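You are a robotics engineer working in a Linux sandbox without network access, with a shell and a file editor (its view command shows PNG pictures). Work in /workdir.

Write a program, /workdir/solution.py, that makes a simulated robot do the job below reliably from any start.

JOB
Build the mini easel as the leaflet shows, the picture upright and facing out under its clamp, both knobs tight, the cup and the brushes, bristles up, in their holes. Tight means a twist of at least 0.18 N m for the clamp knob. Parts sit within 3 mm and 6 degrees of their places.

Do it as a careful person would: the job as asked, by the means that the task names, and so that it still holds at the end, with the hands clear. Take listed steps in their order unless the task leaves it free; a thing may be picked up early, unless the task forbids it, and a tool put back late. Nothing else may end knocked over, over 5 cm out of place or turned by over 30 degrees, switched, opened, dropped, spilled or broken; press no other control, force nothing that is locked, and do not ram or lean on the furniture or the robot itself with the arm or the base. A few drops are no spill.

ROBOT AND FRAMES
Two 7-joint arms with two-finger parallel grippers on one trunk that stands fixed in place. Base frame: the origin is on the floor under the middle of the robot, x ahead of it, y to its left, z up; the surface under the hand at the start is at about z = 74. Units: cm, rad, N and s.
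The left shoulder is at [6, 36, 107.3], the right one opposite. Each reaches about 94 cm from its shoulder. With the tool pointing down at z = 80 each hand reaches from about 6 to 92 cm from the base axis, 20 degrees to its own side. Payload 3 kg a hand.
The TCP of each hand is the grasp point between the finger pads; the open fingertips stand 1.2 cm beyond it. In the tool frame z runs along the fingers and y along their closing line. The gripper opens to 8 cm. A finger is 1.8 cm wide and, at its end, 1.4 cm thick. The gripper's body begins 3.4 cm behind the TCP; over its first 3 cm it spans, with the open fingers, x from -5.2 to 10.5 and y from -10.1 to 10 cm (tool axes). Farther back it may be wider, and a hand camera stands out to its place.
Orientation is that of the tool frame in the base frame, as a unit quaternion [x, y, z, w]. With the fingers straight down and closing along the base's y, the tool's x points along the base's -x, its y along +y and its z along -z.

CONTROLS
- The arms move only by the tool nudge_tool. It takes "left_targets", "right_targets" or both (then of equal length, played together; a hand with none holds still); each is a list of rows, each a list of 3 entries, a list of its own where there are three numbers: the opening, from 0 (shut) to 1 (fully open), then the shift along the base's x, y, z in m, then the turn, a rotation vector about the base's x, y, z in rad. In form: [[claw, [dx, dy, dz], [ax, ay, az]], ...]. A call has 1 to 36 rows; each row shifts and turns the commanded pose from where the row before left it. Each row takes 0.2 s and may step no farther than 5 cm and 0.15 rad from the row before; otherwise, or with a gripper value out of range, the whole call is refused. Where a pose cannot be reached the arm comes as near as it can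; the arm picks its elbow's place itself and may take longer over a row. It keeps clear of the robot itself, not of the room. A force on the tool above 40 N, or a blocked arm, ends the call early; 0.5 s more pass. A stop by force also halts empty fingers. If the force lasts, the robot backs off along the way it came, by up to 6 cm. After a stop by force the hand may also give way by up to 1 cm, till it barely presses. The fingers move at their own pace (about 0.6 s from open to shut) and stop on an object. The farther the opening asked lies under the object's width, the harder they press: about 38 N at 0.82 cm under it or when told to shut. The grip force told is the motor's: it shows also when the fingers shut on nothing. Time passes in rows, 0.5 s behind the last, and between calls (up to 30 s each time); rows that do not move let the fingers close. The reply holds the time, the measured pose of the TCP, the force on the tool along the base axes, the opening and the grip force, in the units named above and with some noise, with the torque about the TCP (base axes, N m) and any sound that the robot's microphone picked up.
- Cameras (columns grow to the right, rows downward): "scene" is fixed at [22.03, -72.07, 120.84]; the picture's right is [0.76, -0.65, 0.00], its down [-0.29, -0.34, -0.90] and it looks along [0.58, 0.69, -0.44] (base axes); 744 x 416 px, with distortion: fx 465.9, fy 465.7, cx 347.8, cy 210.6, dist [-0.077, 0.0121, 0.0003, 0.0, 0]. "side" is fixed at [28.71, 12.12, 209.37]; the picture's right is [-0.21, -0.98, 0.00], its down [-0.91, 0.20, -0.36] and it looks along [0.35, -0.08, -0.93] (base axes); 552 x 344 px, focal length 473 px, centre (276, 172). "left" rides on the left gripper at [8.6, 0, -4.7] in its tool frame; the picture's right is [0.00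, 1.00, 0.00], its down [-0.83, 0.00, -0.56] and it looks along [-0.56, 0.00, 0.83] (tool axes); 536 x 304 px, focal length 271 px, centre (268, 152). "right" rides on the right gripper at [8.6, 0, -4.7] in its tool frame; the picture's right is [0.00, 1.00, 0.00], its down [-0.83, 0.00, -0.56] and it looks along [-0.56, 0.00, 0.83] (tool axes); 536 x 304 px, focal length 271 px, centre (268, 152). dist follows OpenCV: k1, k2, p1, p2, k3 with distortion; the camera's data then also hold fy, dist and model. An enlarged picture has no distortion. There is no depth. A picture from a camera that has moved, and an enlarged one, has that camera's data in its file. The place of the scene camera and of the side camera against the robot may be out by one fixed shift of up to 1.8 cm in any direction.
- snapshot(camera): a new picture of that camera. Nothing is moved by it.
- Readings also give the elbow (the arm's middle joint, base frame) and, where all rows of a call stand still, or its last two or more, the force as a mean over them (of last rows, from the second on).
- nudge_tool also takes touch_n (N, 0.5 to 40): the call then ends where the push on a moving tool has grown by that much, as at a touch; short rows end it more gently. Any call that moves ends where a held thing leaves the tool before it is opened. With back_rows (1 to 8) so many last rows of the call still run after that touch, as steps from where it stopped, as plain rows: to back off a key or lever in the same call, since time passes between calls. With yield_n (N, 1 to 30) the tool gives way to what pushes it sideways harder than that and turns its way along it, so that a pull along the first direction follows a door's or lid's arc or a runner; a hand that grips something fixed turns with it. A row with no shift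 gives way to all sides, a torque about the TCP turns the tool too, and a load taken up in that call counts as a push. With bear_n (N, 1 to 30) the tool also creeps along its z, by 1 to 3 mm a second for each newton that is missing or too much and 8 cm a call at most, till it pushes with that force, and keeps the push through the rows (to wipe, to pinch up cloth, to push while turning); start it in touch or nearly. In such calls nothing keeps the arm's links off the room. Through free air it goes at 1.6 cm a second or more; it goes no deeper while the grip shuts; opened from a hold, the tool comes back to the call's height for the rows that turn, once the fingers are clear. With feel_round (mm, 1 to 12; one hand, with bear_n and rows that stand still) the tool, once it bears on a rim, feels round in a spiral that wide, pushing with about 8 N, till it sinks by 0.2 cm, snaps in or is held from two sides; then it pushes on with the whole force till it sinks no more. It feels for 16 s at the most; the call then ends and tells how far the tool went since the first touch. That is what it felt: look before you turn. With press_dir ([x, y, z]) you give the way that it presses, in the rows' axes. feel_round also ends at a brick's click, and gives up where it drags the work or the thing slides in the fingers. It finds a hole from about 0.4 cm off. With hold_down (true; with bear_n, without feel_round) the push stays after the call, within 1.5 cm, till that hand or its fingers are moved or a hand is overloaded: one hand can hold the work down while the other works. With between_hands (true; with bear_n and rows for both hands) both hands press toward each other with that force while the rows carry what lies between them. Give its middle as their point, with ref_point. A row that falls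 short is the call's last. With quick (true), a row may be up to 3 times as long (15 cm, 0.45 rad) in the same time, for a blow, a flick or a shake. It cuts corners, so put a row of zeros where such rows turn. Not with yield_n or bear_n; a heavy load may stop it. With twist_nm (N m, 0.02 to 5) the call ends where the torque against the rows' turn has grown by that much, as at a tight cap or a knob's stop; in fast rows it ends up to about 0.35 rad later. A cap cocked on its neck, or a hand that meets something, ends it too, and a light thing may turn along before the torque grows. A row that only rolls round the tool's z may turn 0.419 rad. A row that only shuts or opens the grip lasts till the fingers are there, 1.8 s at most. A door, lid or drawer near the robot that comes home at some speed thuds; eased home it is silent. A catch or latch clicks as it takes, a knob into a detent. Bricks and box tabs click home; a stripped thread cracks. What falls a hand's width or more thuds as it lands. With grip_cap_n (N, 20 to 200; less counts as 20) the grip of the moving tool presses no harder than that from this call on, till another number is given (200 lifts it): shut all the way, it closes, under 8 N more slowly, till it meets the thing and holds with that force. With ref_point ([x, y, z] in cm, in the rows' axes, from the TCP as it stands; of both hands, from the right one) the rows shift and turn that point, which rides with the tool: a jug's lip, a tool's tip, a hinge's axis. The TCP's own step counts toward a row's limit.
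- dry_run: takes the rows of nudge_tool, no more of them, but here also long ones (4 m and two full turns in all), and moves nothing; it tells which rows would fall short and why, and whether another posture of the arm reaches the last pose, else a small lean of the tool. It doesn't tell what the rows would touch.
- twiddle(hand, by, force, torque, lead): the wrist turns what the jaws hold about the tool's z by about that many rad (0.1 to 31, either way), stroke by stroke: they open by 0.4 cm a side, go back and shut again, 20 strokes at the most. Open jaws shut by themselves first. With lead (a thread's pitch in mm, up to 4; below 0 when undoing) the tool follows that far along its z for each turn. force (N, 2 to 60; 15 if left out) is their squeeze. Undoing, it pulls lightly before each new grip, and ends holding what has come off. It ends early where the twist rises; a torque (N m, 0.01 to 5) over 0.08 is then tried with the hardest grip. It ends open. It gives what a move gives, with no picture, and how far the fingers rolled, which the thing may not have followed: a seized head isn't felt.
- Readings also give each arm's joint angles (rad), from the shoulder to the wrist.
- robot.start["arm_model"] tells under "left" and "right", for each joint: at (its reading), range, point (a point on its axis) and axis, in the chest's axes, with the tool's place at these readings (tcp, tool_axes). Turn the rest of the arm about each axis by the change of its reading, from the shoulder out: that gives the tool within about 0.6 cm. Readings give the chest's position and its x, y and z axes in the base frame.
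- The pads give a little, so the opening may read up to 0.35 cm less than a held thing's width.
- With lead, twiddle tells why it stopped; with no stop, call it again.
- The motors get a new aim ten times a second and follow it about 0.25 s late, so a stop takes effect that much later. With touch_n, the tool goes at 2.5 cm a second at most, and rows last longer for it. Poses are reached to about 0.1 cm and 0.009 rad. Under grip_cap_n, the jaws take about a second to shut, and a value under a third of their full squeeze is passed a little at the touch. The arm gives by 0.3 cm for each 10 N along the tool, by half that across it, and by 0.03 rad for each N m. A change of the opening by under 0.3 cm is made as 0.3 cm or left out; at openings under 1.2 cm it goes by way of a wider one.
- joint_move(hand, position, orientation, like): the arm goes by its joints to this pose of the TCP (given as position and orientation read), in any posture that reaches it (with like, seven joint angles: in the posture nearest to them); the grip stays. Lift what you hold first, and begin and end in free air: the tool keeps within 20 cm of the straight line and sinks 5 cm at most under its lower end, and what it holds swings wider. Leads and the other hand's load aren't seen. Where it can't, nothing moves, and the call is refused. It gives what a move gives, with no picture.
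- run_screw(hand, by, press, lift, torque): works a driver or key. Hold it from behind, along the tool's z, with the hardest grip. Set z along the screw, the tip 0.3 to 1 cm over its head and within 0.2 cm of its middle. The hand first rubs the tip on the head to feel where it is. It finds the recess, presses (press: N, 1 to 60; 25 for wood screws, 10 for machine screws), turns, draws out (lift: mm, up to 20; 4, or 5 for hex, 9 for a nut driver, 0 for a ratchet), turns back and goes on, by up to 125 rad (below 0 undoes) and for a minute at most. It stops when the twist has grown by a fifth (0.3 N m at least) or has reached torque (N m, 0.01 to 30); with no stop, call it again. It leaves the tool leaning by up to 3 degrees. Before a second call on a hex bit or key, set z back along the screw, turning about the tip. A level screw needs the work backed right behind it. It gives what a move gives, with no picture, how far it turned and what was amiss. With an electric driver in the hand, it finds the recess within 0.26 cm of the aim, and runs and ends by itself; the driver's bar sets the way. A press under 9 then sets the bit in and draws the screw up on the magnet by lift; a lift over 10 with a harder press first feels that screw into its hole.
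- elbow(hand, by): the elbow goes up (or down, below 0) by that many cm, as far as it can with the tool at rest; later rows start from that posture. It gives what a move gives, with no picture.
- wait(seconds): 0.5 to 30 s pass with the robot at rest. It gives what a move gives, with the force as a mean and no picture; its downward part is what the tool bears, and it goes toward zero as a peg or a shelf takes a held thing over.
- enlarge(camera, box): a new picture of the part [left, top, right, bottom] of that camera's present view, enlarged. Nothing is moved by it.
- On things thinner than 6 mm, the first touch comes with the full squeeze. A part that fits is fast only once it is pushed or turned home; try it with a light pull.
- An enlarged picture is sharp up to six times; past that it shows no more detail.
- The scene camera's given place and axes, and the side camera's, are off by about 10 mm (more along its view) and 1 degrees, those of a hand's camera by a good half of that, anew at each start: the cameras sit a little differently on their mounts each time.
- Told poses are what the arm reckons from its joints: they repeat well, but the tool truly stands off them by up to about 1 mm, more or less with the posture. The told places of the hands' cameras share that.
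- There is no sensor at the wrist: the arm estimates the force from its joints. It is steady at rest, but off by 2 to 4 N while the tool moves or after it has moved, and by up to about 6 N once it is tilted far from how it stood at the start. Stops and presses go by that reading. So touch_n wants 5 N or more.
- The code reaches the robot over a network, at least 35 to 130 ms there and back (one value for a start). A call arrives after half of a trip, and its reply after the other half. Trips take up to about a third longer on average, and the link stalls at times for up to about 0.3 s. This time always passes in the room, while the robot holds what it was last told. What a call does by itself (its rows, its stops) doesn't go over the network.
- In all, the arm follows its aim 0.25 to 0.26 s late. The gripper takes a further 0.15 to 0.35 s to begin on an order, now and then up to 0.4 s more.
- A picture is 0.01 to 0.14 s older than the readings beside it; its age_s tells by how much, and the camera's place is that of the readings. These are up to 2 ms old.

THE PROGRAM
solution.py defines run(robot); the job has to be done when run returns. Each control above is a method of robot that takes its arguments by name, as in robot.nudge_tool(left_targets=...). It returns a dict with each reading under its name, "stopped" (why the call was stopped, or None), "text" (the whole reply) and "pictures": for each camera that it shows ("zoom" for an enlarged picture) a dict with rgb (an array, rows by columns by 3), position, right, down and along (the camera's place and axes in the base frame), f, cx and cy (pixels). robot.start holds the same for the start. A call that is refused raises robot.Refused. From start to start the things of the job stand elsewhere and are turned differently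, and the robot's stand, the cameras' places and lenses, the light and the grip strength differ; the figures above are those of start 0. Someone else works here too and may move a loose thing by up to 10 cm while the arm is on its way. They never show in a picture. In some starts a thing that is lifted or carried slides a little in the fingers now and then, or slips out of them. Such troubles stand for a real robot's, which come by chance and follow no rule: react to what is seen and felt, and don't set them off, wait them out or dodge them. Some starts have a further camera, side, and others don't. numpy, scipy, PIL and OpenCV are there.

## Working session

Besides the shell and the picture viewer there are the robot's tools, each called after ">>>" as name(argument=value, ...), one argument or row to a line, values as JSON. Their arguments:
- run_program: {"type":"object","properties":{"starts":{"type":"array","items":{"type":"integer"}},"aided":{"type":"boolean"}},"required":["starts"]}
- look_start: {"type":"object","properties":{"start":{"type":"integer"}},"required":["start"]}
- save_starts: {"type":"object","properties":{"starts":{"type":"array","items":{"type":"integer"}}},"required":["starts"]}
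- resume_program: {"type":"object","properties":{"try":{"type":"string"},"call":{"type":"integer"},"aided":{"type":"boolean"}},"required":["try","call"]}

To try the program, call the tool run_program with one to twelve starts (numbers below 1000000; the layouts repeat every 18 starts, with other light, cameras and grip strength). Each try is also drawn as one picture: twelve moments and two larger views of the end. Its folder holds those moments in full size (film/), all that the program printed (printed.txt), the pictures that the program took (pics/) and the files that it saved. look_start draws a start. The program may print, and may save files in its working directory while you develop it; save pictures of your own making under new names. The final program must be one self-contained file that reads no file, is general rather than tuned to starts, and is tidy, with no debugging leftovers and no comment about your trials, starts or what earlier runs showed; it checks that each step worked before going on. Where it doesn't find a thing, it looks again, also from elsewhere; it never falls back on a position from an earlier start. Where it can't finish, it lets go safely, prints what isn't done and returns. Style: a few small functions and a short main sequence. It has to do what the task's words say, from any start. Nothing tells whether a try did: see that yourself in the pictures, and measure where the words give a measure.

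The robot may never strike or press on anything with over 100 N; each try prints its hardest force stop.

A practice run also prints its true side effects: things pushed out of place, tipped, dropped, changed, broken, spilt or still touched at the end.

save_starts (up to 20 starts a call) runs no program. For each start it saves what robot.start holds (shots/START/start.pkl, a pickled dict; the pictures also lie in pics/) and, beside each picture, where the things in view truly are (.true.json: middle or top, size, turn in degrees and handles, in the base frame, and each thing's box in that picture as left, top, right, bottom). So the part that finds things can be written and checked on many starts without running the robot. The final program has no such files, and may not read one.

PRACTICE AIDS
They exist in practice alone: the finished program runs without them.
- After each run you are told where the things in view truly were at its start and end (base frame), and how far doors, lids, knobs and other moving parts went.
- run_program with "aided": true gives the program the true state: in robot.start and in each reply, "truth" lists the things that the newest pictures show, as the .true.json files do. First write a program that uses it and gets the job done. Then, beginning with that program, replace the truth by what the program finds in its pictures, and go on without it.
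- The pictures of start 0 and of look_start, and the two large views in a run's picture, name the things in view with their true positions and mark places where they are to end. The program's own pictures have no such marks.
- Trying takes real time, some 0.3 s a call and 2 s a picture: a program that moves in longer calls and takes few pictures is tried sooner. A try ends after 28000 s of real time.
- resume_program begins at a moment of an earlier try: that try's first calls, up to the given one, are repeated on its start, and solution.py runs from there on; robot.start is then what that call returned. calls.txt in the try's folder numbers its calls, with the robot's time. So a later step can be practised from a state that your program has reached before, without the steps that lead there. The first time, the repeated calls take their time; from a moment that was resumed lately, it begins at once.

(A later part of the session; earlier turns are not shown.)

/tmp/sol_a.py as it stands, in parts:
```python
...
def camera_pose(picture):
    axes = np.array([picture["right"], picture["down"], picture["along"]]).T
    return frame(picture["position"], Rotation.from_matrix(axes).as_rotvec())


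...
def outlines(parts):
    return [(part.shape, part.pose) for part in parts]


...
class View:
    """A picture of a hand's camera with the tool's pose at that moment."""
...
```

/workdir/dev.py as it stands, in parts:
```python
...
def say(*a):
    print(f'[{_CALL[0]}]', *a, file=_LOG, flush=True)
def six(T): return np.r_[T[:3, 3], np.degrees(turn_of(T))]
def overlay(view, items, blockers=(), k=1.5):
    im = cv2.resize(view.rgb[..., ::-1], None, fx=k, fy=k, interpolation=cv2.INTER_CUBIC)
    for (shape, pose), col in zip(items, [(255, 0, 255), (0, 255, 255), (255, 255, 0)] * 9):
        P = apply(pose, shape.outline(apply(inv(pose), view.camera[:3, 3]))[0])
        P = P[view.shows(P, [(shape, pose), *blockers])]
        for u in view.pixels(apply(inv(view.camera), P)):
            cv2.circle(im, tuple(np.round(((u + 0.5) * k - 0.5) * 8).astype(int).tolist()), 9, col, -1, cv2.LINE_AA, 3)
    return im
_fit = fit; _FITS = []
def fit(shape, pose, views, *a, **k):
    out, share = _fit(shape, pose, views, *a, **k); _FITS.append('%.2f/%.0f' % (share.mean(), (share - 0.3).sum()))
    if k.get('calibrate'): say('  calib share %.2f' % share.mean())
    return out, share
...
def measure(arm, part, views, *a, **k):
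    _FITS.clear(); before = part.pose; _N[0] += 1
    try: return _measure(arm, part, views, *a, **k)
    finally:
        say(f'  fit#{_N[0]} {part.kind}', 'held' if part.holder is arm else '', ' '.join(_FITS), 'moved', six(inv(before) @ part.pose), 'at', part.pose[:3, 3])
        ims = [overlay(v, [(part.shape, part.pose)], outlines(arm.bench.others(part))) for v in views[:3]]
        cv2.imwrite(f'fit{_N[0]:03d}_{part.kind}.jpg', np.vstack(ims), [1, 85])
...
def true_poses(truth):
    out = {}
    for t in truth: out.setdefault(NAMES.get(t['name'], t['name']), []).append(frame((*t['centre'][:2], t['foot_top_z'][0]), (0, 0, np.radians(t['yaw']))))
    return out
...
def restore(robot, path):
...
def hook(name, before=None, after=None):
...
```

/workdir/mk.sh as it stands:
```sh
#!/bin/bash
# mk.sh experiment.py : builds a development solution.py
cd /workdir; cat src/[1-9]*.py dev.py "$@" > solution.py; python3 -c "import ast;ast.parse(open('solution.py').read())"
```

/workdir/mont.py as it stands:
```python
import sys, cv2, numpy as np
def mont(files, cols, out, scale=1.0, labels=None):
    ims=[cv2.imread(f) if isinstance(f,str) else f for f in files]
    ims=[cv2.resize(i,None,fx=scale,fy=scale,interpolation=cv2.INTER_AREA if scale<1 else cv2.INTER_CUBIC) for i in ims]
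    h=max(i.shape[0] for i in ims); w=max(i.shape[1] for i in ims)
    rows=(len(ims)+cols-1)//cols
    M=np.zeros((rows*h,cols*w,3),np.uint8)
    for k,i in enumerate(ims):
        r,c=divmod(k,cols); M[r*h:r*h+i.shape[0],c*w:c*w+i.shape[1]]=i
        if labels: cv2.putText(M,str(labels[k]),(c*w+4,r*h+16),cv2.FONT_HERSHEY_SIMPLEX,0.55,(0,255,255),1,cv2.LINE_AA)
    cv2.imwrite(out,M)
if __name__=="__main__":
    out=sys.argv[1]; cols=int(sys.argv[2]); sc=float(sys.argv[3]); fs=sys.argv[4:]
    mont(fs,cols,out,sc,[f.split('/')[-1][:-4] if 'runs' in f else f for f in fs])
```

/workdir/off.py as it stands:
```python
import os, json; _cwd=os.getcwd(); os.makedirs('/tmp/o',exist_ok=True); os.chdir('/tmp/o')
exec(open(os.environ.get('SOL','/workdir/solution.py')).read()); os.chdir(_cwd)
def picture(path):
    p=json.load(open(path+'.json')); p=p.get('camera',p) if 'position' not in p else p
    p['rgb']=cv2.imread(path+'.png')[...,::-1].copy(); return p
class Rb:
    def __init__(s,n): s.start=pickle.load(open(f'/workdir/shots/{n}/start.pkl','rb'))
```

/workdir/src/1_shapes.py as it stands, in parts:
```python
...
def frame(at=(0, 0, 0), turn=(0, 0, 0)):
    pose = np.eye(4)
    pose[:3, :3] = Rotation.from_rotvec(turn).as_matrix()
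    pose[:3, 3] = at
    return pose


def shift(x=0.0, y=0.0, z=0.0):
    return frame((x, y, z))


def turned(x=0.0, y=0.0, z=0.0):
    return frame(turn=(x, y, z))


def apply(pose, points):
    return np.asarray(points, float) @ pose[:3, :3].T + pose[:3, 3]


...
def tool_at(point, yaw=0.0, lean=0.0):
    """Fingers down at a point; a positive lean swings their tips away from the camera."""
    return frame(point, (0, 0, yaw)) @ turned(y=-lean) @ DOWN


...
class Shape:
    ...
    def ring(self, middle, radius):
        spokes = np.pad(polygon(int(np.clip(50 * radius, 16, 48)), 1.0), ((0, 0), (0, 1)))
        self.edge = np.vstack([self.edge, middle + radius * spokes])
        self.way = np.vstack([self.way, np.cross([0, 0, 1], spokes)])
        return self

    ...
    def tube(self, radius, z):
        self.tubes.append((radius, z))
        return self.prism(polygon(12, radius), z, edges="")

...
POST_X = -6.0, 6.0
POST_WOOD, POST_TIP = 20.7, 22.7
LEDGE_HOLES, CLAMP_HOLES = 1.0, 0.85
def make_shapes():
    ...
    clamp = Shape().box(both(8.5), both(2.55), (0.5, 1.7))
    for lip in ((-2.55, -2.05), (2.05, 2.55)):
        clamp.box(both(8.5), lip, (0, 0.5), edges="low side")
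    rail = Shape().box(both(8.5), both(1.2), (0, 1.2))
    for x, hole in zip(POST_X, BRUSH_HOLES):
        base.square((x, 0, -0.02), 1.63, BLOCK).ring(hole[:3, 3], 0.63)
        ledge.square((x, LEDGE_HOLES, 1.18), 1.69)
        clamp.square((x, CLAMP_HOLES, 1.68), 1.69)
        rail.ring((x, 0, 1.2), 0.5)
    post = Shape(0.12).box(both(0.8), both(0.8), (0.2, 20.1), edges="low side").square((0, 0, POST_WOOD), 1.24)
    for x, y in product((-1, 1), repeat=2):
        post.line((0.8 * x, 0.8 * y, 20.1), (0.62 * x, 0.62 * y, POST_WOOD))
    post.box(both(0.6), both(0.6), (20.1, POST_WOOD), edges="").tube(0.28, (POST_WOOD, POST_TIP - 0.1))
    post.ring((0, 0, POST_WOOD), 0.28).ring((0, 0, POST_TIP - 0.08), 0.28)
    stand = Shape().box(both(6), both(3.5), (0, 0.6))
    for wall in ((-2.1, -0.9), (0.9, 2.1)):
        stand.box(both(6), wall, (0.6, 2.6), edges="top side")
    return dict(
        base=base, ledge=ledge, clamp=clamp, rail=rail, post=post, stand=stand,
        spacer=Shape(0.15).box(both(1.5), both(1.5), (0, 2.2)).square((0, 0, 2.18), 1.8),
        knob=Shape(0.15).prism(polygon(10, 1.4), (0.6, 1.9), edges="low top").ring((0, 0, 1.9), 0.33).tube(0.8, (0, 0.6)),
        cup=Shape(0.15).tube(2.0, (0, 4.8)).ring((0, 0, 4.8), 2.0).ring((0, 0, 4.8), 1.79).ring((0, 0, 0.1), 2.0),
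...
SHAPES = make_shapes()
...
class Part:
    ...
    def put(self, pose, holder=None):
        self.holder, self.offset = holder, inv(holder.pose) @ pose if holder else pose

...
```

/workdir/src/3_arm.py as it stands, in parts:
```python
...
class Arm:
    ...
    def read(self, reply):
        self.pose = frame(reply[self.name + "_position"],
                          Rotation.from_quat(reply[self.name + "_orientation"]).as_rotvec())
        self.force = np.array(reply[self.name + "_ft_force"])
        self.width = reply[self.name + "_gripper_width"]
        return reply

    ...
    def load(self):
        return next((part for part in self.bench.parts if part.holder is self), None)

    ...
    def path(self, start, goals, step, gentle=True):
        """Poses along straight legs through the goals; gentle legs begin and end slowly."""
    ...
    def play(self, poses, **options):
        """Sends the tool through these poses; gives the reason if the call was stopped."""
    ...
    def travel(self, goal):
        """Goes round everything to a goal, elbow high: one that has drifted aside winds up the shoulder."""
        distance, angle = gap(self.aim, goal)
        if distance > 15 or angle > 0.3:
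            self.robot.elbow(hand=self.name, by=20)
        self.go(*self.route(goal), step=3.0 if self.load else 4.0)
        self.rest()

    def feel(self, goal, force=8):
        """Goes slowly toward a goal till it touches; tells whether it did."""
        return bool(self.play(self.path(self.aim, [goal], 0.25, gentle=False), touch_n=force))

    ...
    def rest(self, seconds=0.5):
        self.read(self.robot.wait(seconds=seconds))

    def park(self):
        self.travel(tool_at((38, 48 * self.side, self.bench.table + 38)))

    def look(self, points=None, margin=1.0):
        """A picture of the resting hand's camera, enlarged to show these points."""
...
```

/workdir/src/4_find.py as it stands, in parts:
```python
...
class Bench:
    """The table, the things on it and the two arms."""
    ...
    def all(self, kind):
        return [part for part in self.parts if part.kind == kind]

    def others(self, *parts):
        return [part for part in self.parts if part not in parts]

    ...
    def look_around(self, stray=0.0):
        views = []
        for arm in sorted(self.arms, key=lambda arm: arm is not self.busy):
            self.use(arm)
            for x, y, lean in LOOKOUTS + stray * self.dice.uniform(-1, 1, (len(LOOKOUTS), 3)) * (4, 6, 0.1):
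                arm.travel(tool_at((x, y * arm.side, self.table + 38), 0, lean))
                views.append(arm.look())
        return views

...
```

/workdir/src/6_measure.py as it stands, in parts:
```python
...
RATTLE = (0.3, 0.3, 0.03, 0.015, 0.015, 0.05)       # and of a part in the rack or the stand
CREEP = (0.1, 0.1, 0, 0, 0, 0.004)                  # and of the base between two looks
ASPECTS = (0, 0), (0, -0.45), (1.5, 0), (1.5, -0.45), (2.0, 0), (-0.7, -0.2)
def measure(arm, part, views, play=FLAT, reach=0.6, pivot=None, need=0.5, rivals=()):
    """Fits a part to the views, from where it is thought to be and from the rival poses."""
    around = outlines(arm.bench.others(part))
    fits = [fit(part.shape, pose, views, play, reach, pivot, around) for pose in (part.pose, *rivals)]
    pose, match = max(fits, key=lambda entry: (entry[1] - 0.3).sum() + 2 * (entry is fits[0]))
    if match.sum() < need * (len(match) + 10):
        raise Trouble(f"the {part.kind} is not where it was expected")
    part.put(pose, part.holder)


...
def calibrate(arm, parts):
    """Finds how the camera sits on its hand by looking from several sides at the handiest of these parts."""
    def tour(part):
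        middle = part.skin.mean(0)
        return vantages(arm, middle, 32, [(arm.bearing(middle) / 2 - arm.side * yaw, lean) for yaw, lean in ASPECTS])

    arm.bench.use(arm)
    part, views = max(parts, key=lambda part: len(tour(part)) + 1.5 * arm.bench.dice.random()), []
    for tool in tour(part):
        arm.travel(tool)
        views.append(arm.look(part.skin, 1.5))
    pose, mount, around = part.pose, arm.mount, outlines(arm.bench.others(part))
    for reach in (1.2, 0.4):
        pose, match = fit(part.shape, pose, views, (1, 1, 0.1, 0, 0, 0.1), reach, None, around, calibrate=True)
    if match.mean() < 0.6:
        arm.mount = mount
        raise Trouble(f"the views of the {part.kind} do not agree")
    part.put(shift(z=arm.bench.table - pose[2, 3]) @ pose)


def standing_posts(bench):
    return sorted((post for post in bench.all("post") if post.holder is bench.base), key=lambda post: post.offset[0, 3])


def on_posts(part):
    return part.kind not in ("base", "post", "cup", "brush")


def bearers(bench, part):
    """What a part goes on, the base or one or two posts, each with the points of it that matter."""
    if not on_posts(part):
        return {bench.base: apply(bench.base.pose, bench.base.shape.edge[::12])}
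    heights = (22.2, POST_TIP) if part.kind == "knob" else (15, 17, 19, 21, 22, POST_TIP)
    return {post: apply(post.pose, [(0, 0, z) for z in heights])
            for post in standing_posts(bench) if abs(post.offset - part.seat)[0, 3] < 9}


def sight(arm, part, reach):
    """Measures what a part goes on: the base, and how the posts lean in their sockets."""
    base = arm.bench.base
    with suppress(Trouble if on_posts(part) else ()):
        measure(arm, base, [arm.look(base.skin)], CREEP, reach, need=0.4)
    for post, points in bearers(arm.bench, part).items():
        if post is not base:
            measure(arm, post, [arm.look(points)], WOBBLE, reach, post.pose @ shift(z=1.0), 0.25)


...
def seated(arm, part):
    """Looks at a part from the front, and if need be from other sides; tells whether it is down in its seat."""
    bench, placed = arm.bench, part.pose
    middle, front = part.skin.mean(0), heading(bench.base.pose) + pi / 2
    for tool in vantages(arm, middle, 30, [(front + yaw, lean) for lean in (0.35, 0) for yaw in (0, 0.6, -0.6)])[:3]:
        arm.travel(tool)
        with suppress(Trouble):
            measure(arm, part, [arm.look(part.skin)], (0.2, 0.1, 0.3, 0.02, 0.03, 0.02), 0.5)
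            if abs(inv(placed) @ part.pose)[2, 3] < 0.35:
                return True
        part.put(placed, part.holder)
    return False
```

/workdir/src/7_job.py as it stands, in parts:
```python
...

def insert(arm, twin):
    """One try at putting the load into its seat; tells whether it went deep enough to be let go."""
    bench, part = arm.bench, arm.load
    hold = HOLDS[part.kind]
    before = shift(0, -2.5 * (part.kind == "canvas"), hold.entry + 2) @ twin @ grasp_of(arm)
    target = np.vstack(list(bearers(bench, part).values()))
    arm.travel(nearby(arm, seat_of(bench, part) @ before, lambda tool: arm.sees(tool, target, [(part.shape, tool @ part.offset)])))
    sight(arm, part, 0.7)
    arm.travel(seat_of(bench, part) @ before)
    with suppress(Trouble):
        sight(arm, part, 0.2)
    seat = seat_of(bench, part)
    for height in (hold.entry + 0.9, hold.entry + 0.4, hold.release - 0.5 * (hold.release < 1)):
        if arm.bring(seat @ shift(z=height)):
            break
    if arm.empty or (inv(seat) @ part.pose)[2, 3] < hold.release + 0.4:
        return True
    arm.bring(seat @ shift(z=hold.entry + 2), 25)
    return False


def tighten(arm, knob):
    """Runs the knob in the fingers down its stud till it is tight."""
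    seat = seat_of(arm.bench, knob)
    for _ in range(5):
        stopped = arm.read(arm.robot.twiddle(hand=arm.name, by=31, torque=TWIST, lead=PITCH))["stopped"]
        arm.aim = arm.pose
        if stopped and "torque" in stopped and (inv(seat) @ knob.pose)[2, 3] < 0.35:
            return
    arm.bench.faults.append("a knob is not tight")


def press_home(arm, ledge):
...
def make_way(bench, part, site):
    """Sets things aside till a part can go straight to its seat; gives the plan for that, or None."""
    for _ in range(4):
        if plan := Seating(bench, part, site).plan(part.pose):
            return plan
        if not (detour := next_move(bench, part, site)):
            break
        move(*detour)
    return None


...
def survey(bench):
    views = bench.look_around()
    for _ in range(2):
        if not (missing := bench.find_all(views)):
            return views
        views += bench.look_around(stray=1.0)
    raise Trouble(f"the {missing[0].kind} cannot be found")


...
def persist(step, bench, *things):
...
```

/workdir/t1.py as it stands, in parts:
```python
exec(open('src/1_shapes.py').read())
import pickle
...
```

```bash
cd /workdir; cat runs/038_start8/log.txt | cut -c1-200; ls runs/038_start8
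```

```text
[495] TAKE knob left merit 0.78 from [53.21 31.65  5.51] to [ 64.43   1.93 -89.1 ] grasp [0.  0.  1.5]
[503]   fit#61 knob  0.95/59 moved [-0.15  0.05  0.   -0.   -0.    8.17] at [53.06 31.68 74.  ]
[507]   width 2.67 F [-0.2  0.3  0.3]
[511]   fit#62 knob held 0.97/29 0.06/-20 0.36/9 0.11/-34 0.04/-46 0.07/-33 moved [ 0.07  0.06  0.08 -0.01  0.08  0.01] at [53.13 31.72 80.  ]
[515]   fit#63 rail  0.76/36 moved [-0.03 -0.15  0.01  0.06 -0.02 -0.32] at [64.54 -4.04 95.96]
[518]   bring  [-0.06  0.07 -0.05 -0.04 -0.07  0.21] F [0.5 0.6 1.1]
[520]   bring  [-0.04 -0.07  0.08 -0.04 -0.07  0.21] F [0.6 0.6 1.5]
[522]   bring TOUCH [-0.01 -0.03  0.54 -0.04 -0.07  0.21] F [0.  0.6 2.1]
[522] (0.35, 0) touch [ 0.34 -0.03  0.74 -0.04 -0.07  0.21] F [0.  0.6 2.1] w 2.67
[524] (0.35, 0) rolled [   0.34   -0.12    0.73    0.33    0.22 -103.06] F [-0.4 -1.6  4.6] w 2.67
[526] (0.35, 0) pull False [   0.36   -0.17    1.37    0.33    0.22 -103.06] F [0.6 0.  0.2] w 2.67
[528]   fit#64 rail  0.85/39 moved [ 0.07 -0.07  0.01  0.01 -0.01  0.11] at [64.61 -3.97 95.96]
[530]   bring  [-0.08  0.05 -0.04  0.14 -0.38 -0.24] F [0.1 0.3 2.1]
[532]   bring  [-0.01 -0.01  0.01  0.14 -0.38 -0.24] F [ 0.1 -0.2  2.1]
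[534]   bring  [ 0.05  0.05  0.5   0.22 -0.3  -0.24] F [1.4 0.  9.3]
[534] (0.25, 0) touch [ 0.3   0.05  0.7   0.22 -0.3  -0.24] F [1.4 0.  9.3] w 2.67
[536] (0.25, 0) rolled [   0.34   -0.14    0.72    0.64    0.12 -103.08] F [-0.9 -0.6  4.7] w 2.67
[538] (0.25, 0) pull False [   0.28   -0.2     1.26    0.55    0.21 -103.07] F [ 0.2 -0.7  0.2] w 2.67
[540]   fit#65 rail  0.78/34 moved [ 0.02 -0.02  0.    0.02  0.    0.1 ] at [64.64 -3.95 95.96]
[542]   bring  [ 0.03 -0.01  0.02  0.24  0.01 -0.07] F [ 0.1 -0.8  2. ]
[544]   bring  [-0.03  0.01 -0.02  0.24  0.01 -0.07] F [ 0.3 -0.4  2.3]
[546]   bring TOUCH [-0.   -0.02  0.54  0.16 -0.07 -0.07] F [ 0.  -0.6  3. ]
[546] (0, 0.18) touch [-0.    0.16  0.74  0.16 -0.07 -0.07] F [ 0.  -0.6  3. ] w 2.67
[548] (0, 0.18) rolled [  -0.04    0.01    0.72    0.06    0.54 -103.58] F [-0.8 -0.4  5.7] w 2.67
[550] (0, 0.18) pull False [  -0.01   -0.      1.33    0.17    0.43 -103.37] F [0.1 0.6 0.4] w 2.67
[552]   fit#66 rail  0.88/41 moved [ 0.16 -0.01  0.   -0.01  0.02  0.  ] at [64.64 -3.79 95.96]
[554]   bring  [ 0.02  0.04 -0.01  0.07 -0.17  0.24] F [ 0.2 -0.7  1. ]
[556]   bring  [-0.03 -0.01  0.01  0.07 -0.17  0.24] F [1.  0.3 0.9]
[558]   bring TOUCH [ 0.    0.06  0.52  0.39 -0.33  0.22] F [ 0.8 -0.1  1.6]
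[558] (-0.18, 0) touch [-0.18  0.06  0.72  0.39 -0.33  0.22] F [ 0.8 -0.1  1.6] w 2.67
[560] (-0.18, 0) rolled [  -0.19   -0.07    0.71    0.99    0.52 -103.3 ] F [ 1.9 -1.8  5.5] w 2.67
[562] (-0.18, 0) pull False [  -0.18   -0.11    1.29    1.21    0.31 -102.97] F [ 1.  -0.5  0.7] w 2.67
[564]   fit#67 rail  0.89/42 moved [-0.02  0.04  0.01 -0.03 -0.01  0.29] at [64.6  -3.81 95.98]
[566]   bring  [ 0.01  0.07  0.04 -0.53 -0.04 -0.61] F [-0.3  0.   2.3]
[568]   bring  [ 0.04  0.04 -0.03 -0.45 -0.16 -0.13] F [-0.6  0.2  2.1]
[570]   bring  [ 0.02 -0.02  0.41 -0.29 -0.34  0.01] F [ 0.3 -0.7  8.3]
[570] (0.1, 0) touch [ 0.12 -0.02  0.61 -0.29 -0.34  0.01] F [ 0.3 -0.7  8.3] w 2.61
[572] (0.1, 0) rolled [   0.08   -0.19    0.57    0.62   -0.27 -103.38] F [0.  0.3 4.7] w 2.58
[574] (0.1, 0) pull False [   0.09   -0.2     1.13    0.62   -0.27 -103.38] F [ 0.8 -0.6  0.5] w 2.55
[576]   fit#68 rail  0.07/-17 moved [ 0.  0. -0.  0.  0.  0.] at [64.6  -3.81 95.98]
[576] run:1371 measure:1265 measure:928 Trouble('the rail is not where it was expected')
calls.txt
film
film.png
fit061_knob.jpg
fit062_knob.jpg
fit063_rail.jpg
fit064_rail.jpg
fit065_rail.jpg
fit066_rail.jpg
fit067_rail.jpg
fit068_rail.jpg
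log.txt
pics
printed.txt
solution.py
stud.jpg
t495.pkl
```

```bash
cd /workdir && python3 mont.py /tmp/m.png 2 0.9 runs/038_start8/stud.jpg runs/038_start8/fit063_rail.jpg runs/038_start8/fit068_rail.jpg runs/038_start8/fit062_knob.jpg; for r in runs/037_start[378] runs/037_start9; do grep -B1 -m1 -A0 "twiddle" $r/log.txt | cut -c1-120; done
```

```text
[526]   bring  [ -0.01  -0.04   0.37  -0.18  -0.09 179.75] F [-1.3 -2.4  5.3]
[527]    > twiddle {'hand': 'right', 'by': 31, 'torque': 0.3, 'lead': 1.0}  ['fingers rolled: 18.85', 'strokes: 7']
[538]   bring TOUCH [ 0.    0.02  0.49  0.08 -0.35  0.05] F [-0.4 -0.4 -0.2]
[539]    > twiddle {'hand': 'left', 'by': 31, 'torque': 0.3, 'lead': 1.0}  ['fingers rolled: 18.326', 'strokes: 7']
[526]   bring  [ 0.    0.03  0.42  0.08 -0.04 -0.22] F [ 1.6 -0.7  7.4]
[527]    > twiddle {'hand': 'left', 'by': 31, 'torque': 0.3, 'lead': 1.0}  ['fingers rolled: 18.151', 'strokes: 7']
[526]   bring TOUCH [-0.04 -0.02  0.46 -0.26  0.45  0.25] F [0.5 1.  3.2]
[527]    > twiddle {'hand': 'left', 'by': 31, 'torque': 0.3, 'lead': 1.0}  ['fingers rolled: 17.977', 'strokes: 7']
```

View /tmp/m.png

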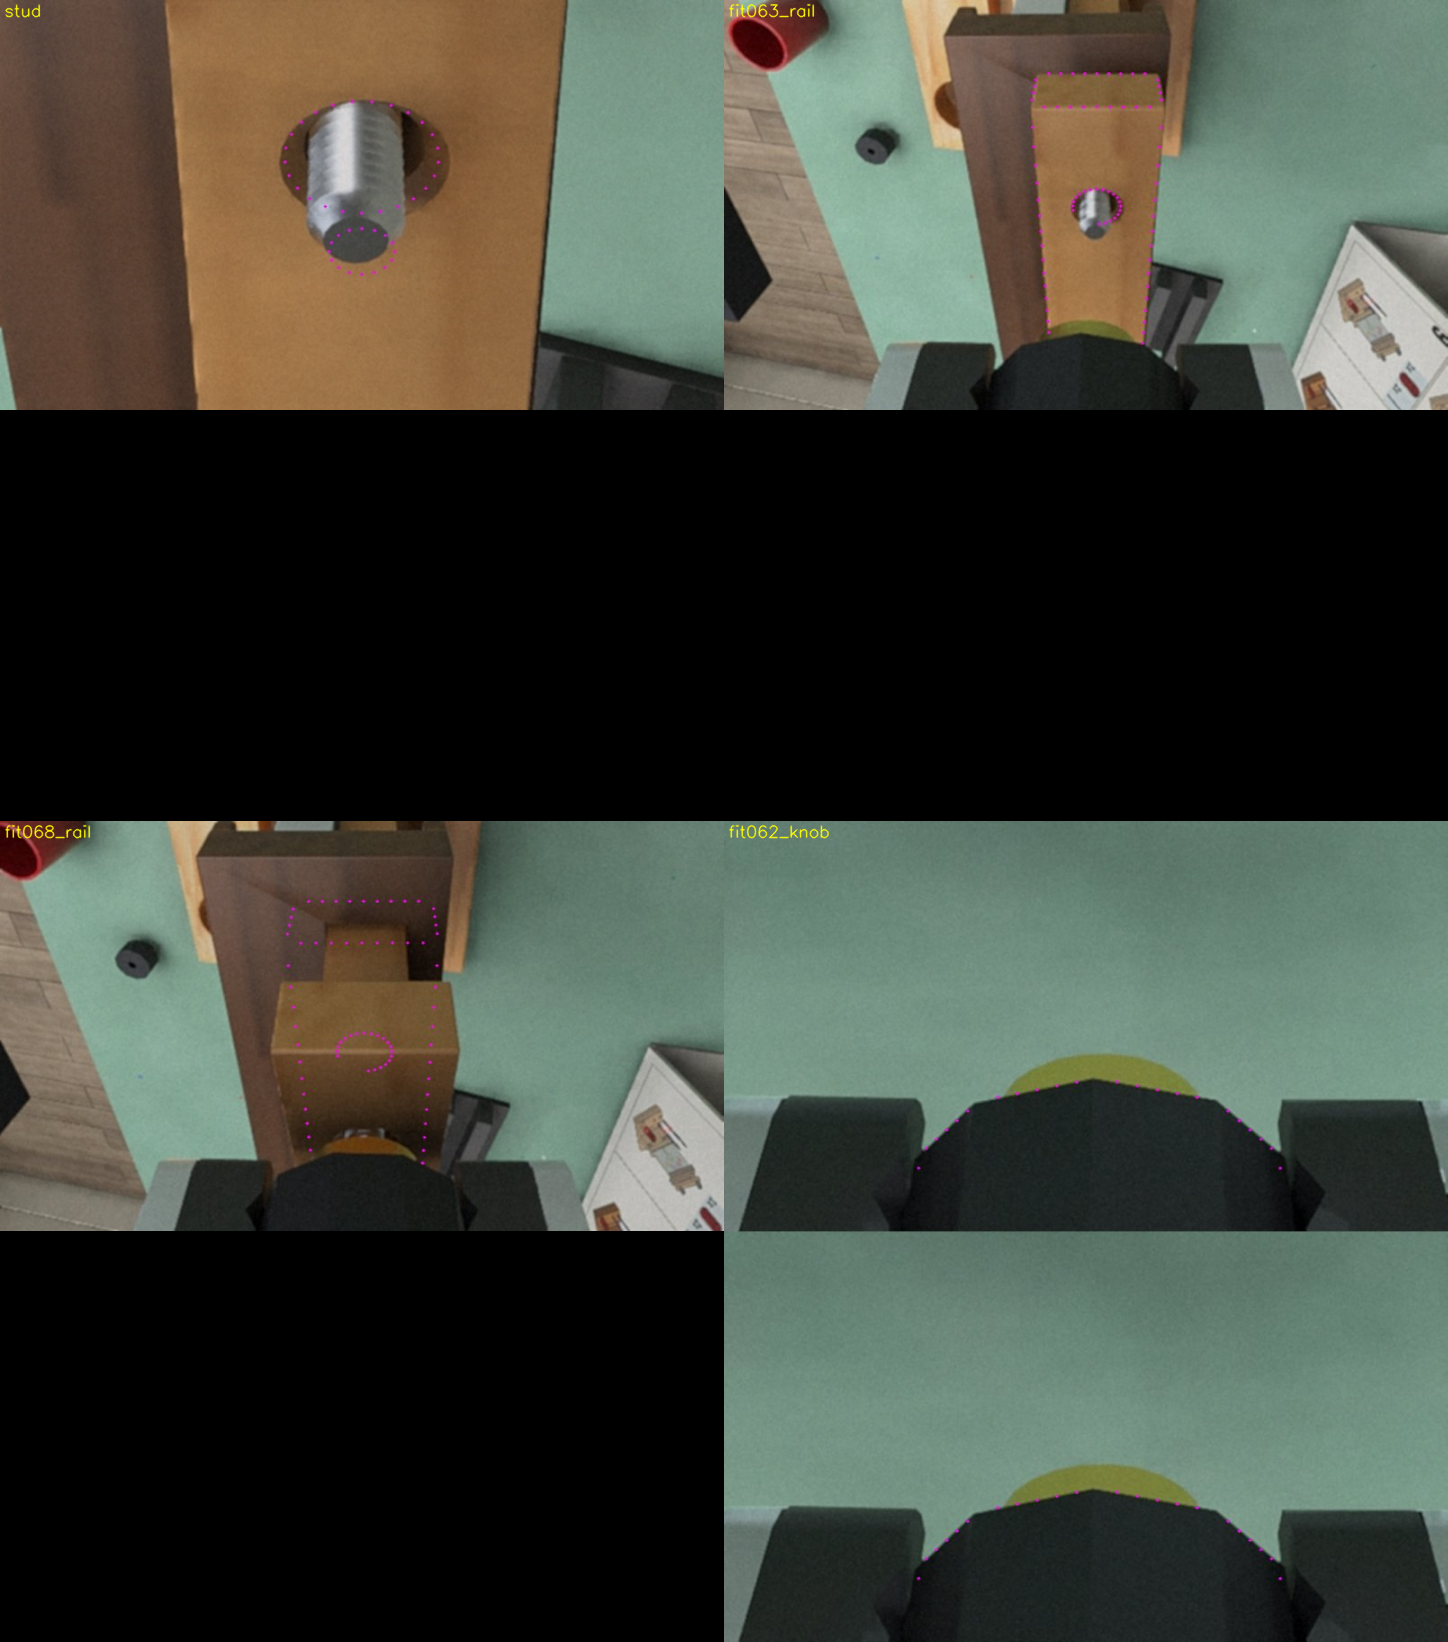

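```bash
cd /workdir
cat > t11.py <<'E'
exec(open('off.py').read()); import glob
b=Bench(Rb(4)); L,R=b.arms
def view_of(arm,path):
    p=picture(path[:-4]); arm.pose=camera_pose(p)@inv(arm.told_mount); return View(arm,p)
files=sorted(glob.glob('runs/037_start4/pics/*_zoom.png'))[:6]
views=[view_of(R,f) for f in files]
T=true_poses([t for t in json.load(open('shots/4/pics/000_scene.true.json'))] if 0 else [])
dice=np.random.default_rng(1)
start=frame((37.8,-9.2,74),(0,0,np.radians(-97)))
cv2.imwrite('/tmp/m.png',np.vstack([np.hstack([overlay(v,[(SHAPES['rail'],start)],k=1) for v in views[i:i+3]]) for i in (0,3)]))
for reaches in ((1.2,0.4),(2.5,0.8,0.4),(3.5,1.2,0.4)):
    out=[];t0=time.time()
    for k in range(10):
        R.mount=R.told_mount@(frame(dice.normal(0,0.3,3),dice.normal(0,0.005,3)) if k else np.eye(4))
        pose=shift(*dice.normal(0,0.4,2)*(k>0))@start
        for reach in reaches: pose,match=_fit(SHAPES['rail'],pose,views,(1,1,0.1,0,0,0.1),reach,None,(),calibrate=True)
        out.append('%.2f'%match.mean())
        if match.mean()>0.8: last=six(inv(R.told_mount)@R.mount),six(pose)
    print(reaches,out,time.time()-t0)
print(last)
E
python3 t11.py
```

```text
(1.2, 0.4) ['0.41', '0.38', '0.37', '0.38', '0.33', '0.41', '0.34', '0.37', '0.41', '0.37'] 1.4111533164978027
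(2.5, 0.8, 0.4) ['0.92', '0.42', '0.92', '0.41', '0.92', '0.93', '0.39', '0.92', '0.92', '0.92'] 2.595318555831909
(3.5, 1.2, 0.4) ['0.92', '0.92', '0.92', '0.92', '0.92', '0.92', '0.92', '0.92', '0.92', '0.92'] 2.9570372104644775
(array([ 0.75,  1.13, -0.26,  0.31,  0.44, -0.14]), array([ 38.75,  -8.85,  74.14,  -0.  ,  -0.  , -96.98]))
```

View /tmp/m.png

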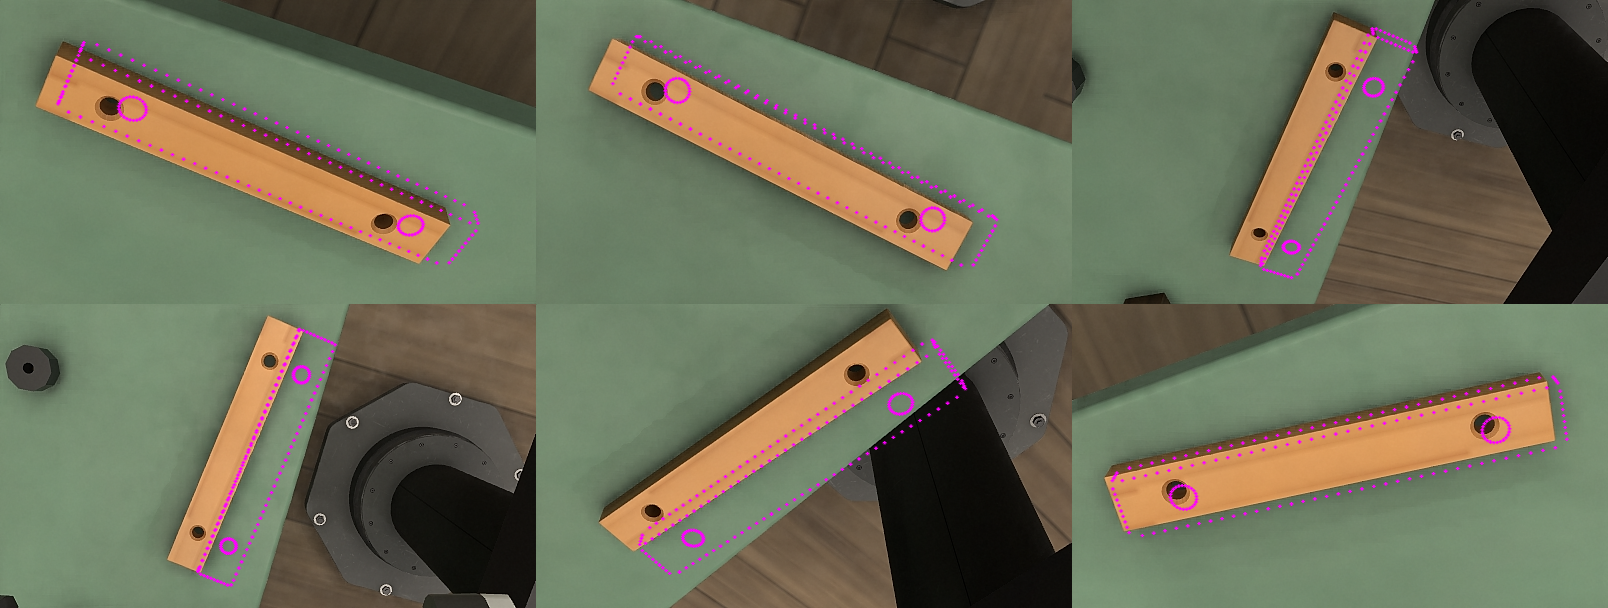

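```bash
cd /workdir && python3 - <<'E'
import re
def sub(path, old, new):
    s=open(path).read(); assert s.count(old)==1,(path,old,s.count(old)); open(path,'w').write(s.replace(old,new))
sub('src/1_shapes.py','POST_WOOD, POST_TIP = 20.7, 22.7','POST_WOOD, POST_TIP = 20.7, 22.62')
sub('src/1_shapes.py','''.tube(0.28, (POST_WOOD, POST_TIP - 0.1))
    post.ring((0, 0, POST_WOOD), 0.28).ring((0, 0, POST_TIP - 0.08), 0.28)''','''.tube(0.29, (POST_WOOD, POST_TIP - 0.1))
    post.ring((0, 0, POST_WOOD), 0.29).ring((0, 0, POST_TIP), 0.19)''')
sub('src/1_shapes.py','rail.ring((x, 0, 1.2), 0.5)','rail.ring((x, 0, 1.2), 0.53)')
m='src/6_measure.py'
sub(m,'''CREEP = (0.1, 0.1, 0, 0, 0, 0.004)                  # and of the base between two looks''','''CREEP = (0.2, 0.2, 0, 0, 0, 0.012)                  # and of the base between two looks
SWAY = (0.2, 0.2, 0.04, 0.005, 0.004, 0.03)         # and of the rail on the loose posts''')
sub(m,'''    """Fits a part to the views, from where it is thought to be and from the rival poses."""
    around = outlines(arm.bench.others(part))
    fits = [fit(part.shape, pose, views, play, reach, pivot, around) for pose in (part.pose, *rivals)]
    pose, match = max(fits, key=lambda entry: (entry[1] - 0.3).sum() + 2 * (entry is fits[0]))
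''','''    """Fits a part to the views, from where it is thought to be and from the rival poses; more widely if need be."""
    around, fits = outlines(arm.bench.others(part)), []
    for scope in (1, 2.5):
        fits += [fit(part.shape, pose, views, np.multiply(play, scope), reach * scope, pivot, around)
                 for pose in (part.pose, *rivals)]
        pose, match = max(fits, key=lambda entry: (entry[1] - 0.3).sum() + 2 * (entry is fits[0]))
        if match.mean() > 0.7:
            break
''')
sub(m,'views.append(arm.look(part.skin, 1.5))','views.append(arm.look(part.skin, 2.5))')
sub(m,'for reach in (1.2, 0.4):','for reach in (3.5, 1.2, 0.4):')
sub(m,'''    heights = (22.2, POST_TIP) if part.kind == "knob" else (15, 17, 19, 21, 22, POST_TIP)
''','''    heights = (21.9, 22.2, POST_TIP) if part.kind == "knob" else (15, 17, 19, 21, 22, POST_TIP)
''')
sub(m,'''def sight(arm, part, reach):
    """Measures what a part goes on: the base, and how the posts lean in their sockets."""
    base = arm.bench.base
    with suppress(Trouble if on_posts(part) else ()):
        measure(arm, base, [arm.look(base.skin)], CREEP, reach, need=0.4)
''','''def follow_rail(arm, reach):
    """Measures the rail and leans each post so that it goes through its hole."""
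    rail = arm.bench.all("rail")[0]
    measure(arm, rail, [arm.look(rail.skin)], SWAY, reach)
    for post in standing_posts(arm.bench):
        x, y, z = min(apply(inv(post.pose) @ rail.pose, [(x, 0, 0) for x in POST_X]), key=norm)
        post.put(post.pose @ turned(-y / z, x / z) @ shift(z=z - POST_WOOD), post.holder)


def sight(arm, part, reach):
    """Measures what a part goes on: the base, and how the posts lean in their sockets."""
    base = arm.bench.base
    with suppress(Trouble if on_posts(part) else ()):
        measure(arm, base, [arm.look(base.skin)], CREEP, reach, need=0.4)
    if part.kind == "knob":
        follow_rail(arm, reach)
        reach = 0.1
''')
j='src/7_job.py'
sub(j,'''def insert(arm, twin):''','''def threaded(arm):
    """Turns the knob onto its stud; tells whether the thread took, in which case the rail comes up with it."""
    rail, rolls = arm.bench.all("rail")[0], np.linspace(0.3, 1.5, 5)
    arm.play([arm.aim @ turned(z=roll) for roll in rolls], bear_n=5)
    arm.rest()
    follow_rail(arm, 0.3)
    down, knob, rail_down = arm.aim, arm.load.pose, rail.pose
    arm.feel(down @ shift(z=-0.8))
    arm.rest()
    with suppress(Trouble):
        measure(arm, rail, [arm.look(rail.skin)], (0.1, 0.1, 0.2, 0.01, 0.03, 0.01), 0.4, knob, rivals=[rail_down @ shift(z=0.7)])
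    risen = (inv(rail_down) @ rail.pose @ inv(rail_down) @ knob - inv(rail_down) @ knob)[2, 3] > 0.3
    rail.put(rail_down, rail.holder)
    if risen:
        arm.feel(down @ shift(z=0.3))
    else:
        arm.play([arm.aim @ turned(z=-1.3 * roll) for roll in rolls])
    return risen


def insert(arm, twin):''')
sub(j,'''    if arm.empty or (inv(seat) @ part.pose)[2, 3] < hold.release + 0.4:
        return True
''','''    deep = (inv(seat) @ part.pose)[2, 3] < hold.release + 0.4
    if arm.empty or deep and (part.kind != "knob" or threaded(arm)):
        return True
''')
sub(j,'''        if stopped and "torque" in stopped and (inv(seat) @ knob.pose)[2, 3] < 0.35:
            return
''','''        if stopped and "torque" in stopped and (inv(seat) @ knob.pose)[2, 3] < 0.35:
            return
        if stopped and "nothing" in stopped:
            return
''')
sub(j,'for _ in range(2):\n        try:','for _ in range(4):\n        try:')
sub('src/4_find.py','''                arm.travel(tool_at((x, y * arm.side, self.table + 38), 0, lean))
                views.append(arm.look())''','''                with suppress(Trouble):
                    arm.travel(tool_at((x, y * arm.side, self.table + 38), 0, lean))
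                    views.append(arm.look())''')
E
cat >> dev.py <<'E'
hook('threaded', None, lambda r, arm: say('  THREADED', r))
E
cat > x15.py <<'E'
@traced
def run(robot):
    bench = restore(robot, '/workdir/runs/037_start9/s9.pkl')
    for part in bench.job[9:]:
        persist(install, bench, part)
    bench.busy.park(); say('DONE', bench.faults)
E
./mk.sh x15.py
```

```text
(no output)
```

>>> resume_program(
  try="037_start9",
  call=498,
  aided=true,
)

```text
start 9: the program ran to its end; ended at 2043 s after 653 calls; force stops 0; side effects: none; picture: runs/039_start9/film.png
truly, at the start (base frame, cm): easel base middle [71.2, 6.8, 76.7], turned -179.0 degrees; easel post middle [80.9, 35.5, 85.7], turned -86.0 degrees; spacer block middle [44.2, 4.0, 75.1], turned 66.0 degrees; stubby brush middle [81.6, 25.1, 81.1], turned -86.0 degrees; easel post middle [81.3, 30.1, 85.7], turned -86.0 degrees; spacer block middle [65.8, 37.6, 75.1], turned 62.0 degrees; stubby brush middle [81.9, 20.6, 81.1], turned -86.0 degrees; canvas ledge middle [48.4, 37.5, 74.9], turned 56.0 degrees; posy canvas middle [73.1, -19.2, 80.1], turned -115.0 degrees; canvas clamp middle [55.6, -18.5, 74.8], turned -87.0 degrees; top rail middle [47.2, -9.8, 74.6], turned -101.0 degrees; dipping cup middle [69.3, 26.2, 76.4], turned -147.0 degrees; clamp knob middle [48.7, 14.6, 74.9], turned 60.0 degrees; clamp knob middle [57.1, -5.7, 74.9], turned -25.0 degrees; canvas holder middle [73.1, -19.2, 75.3], turned -115.0 degrees; easel leaflet middle [97.2, -16.4, 87.3], turned -96.0 degrees
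truly, at the end (base frame, cm): easel base middle [62.0, 3.9, 76.7], turned -90.0 degrees; easel post middle [66.8, -2.0, 86.8], turned 0.0 degrees; spacer block middle [65.7, -2.1, 80.2], turned 90.0 degrees; stubby brush middle [56.0, 12.0, 82.1], turned -180.0 degrees; easel post middle [66.8, 9.9, 86.8], turned 180.0 degrees; spacer block middle [65.6, 9.9, 80.2], turned 91.0 degrees; stubby brush middle [88.6, 18.9, 76.4], turned -111.0 degrees; canvas ledge middle [65.0, 4.0, 82.4], turned -90.0 degrees; posy canvas middle [65.4, 3.9, 88.2], turned -90.0 degrees; canvas clamp middle [67.3, 3.9, 93.8], turned -90.0 degrees; top rail middle [68.8, 3.9, 96.6], turned -90.0 degrees; dipping cup middle [56.1, -2.2, 77.8], turned -147.0 degrees; clamp knob middle [68.9, 9.9, 98.2], turned -33.0 degrees; clamp knob middle [68.9, -2.0, 98.2], turned -105.0 degrees
<run_path>.Trouble: gave up
```

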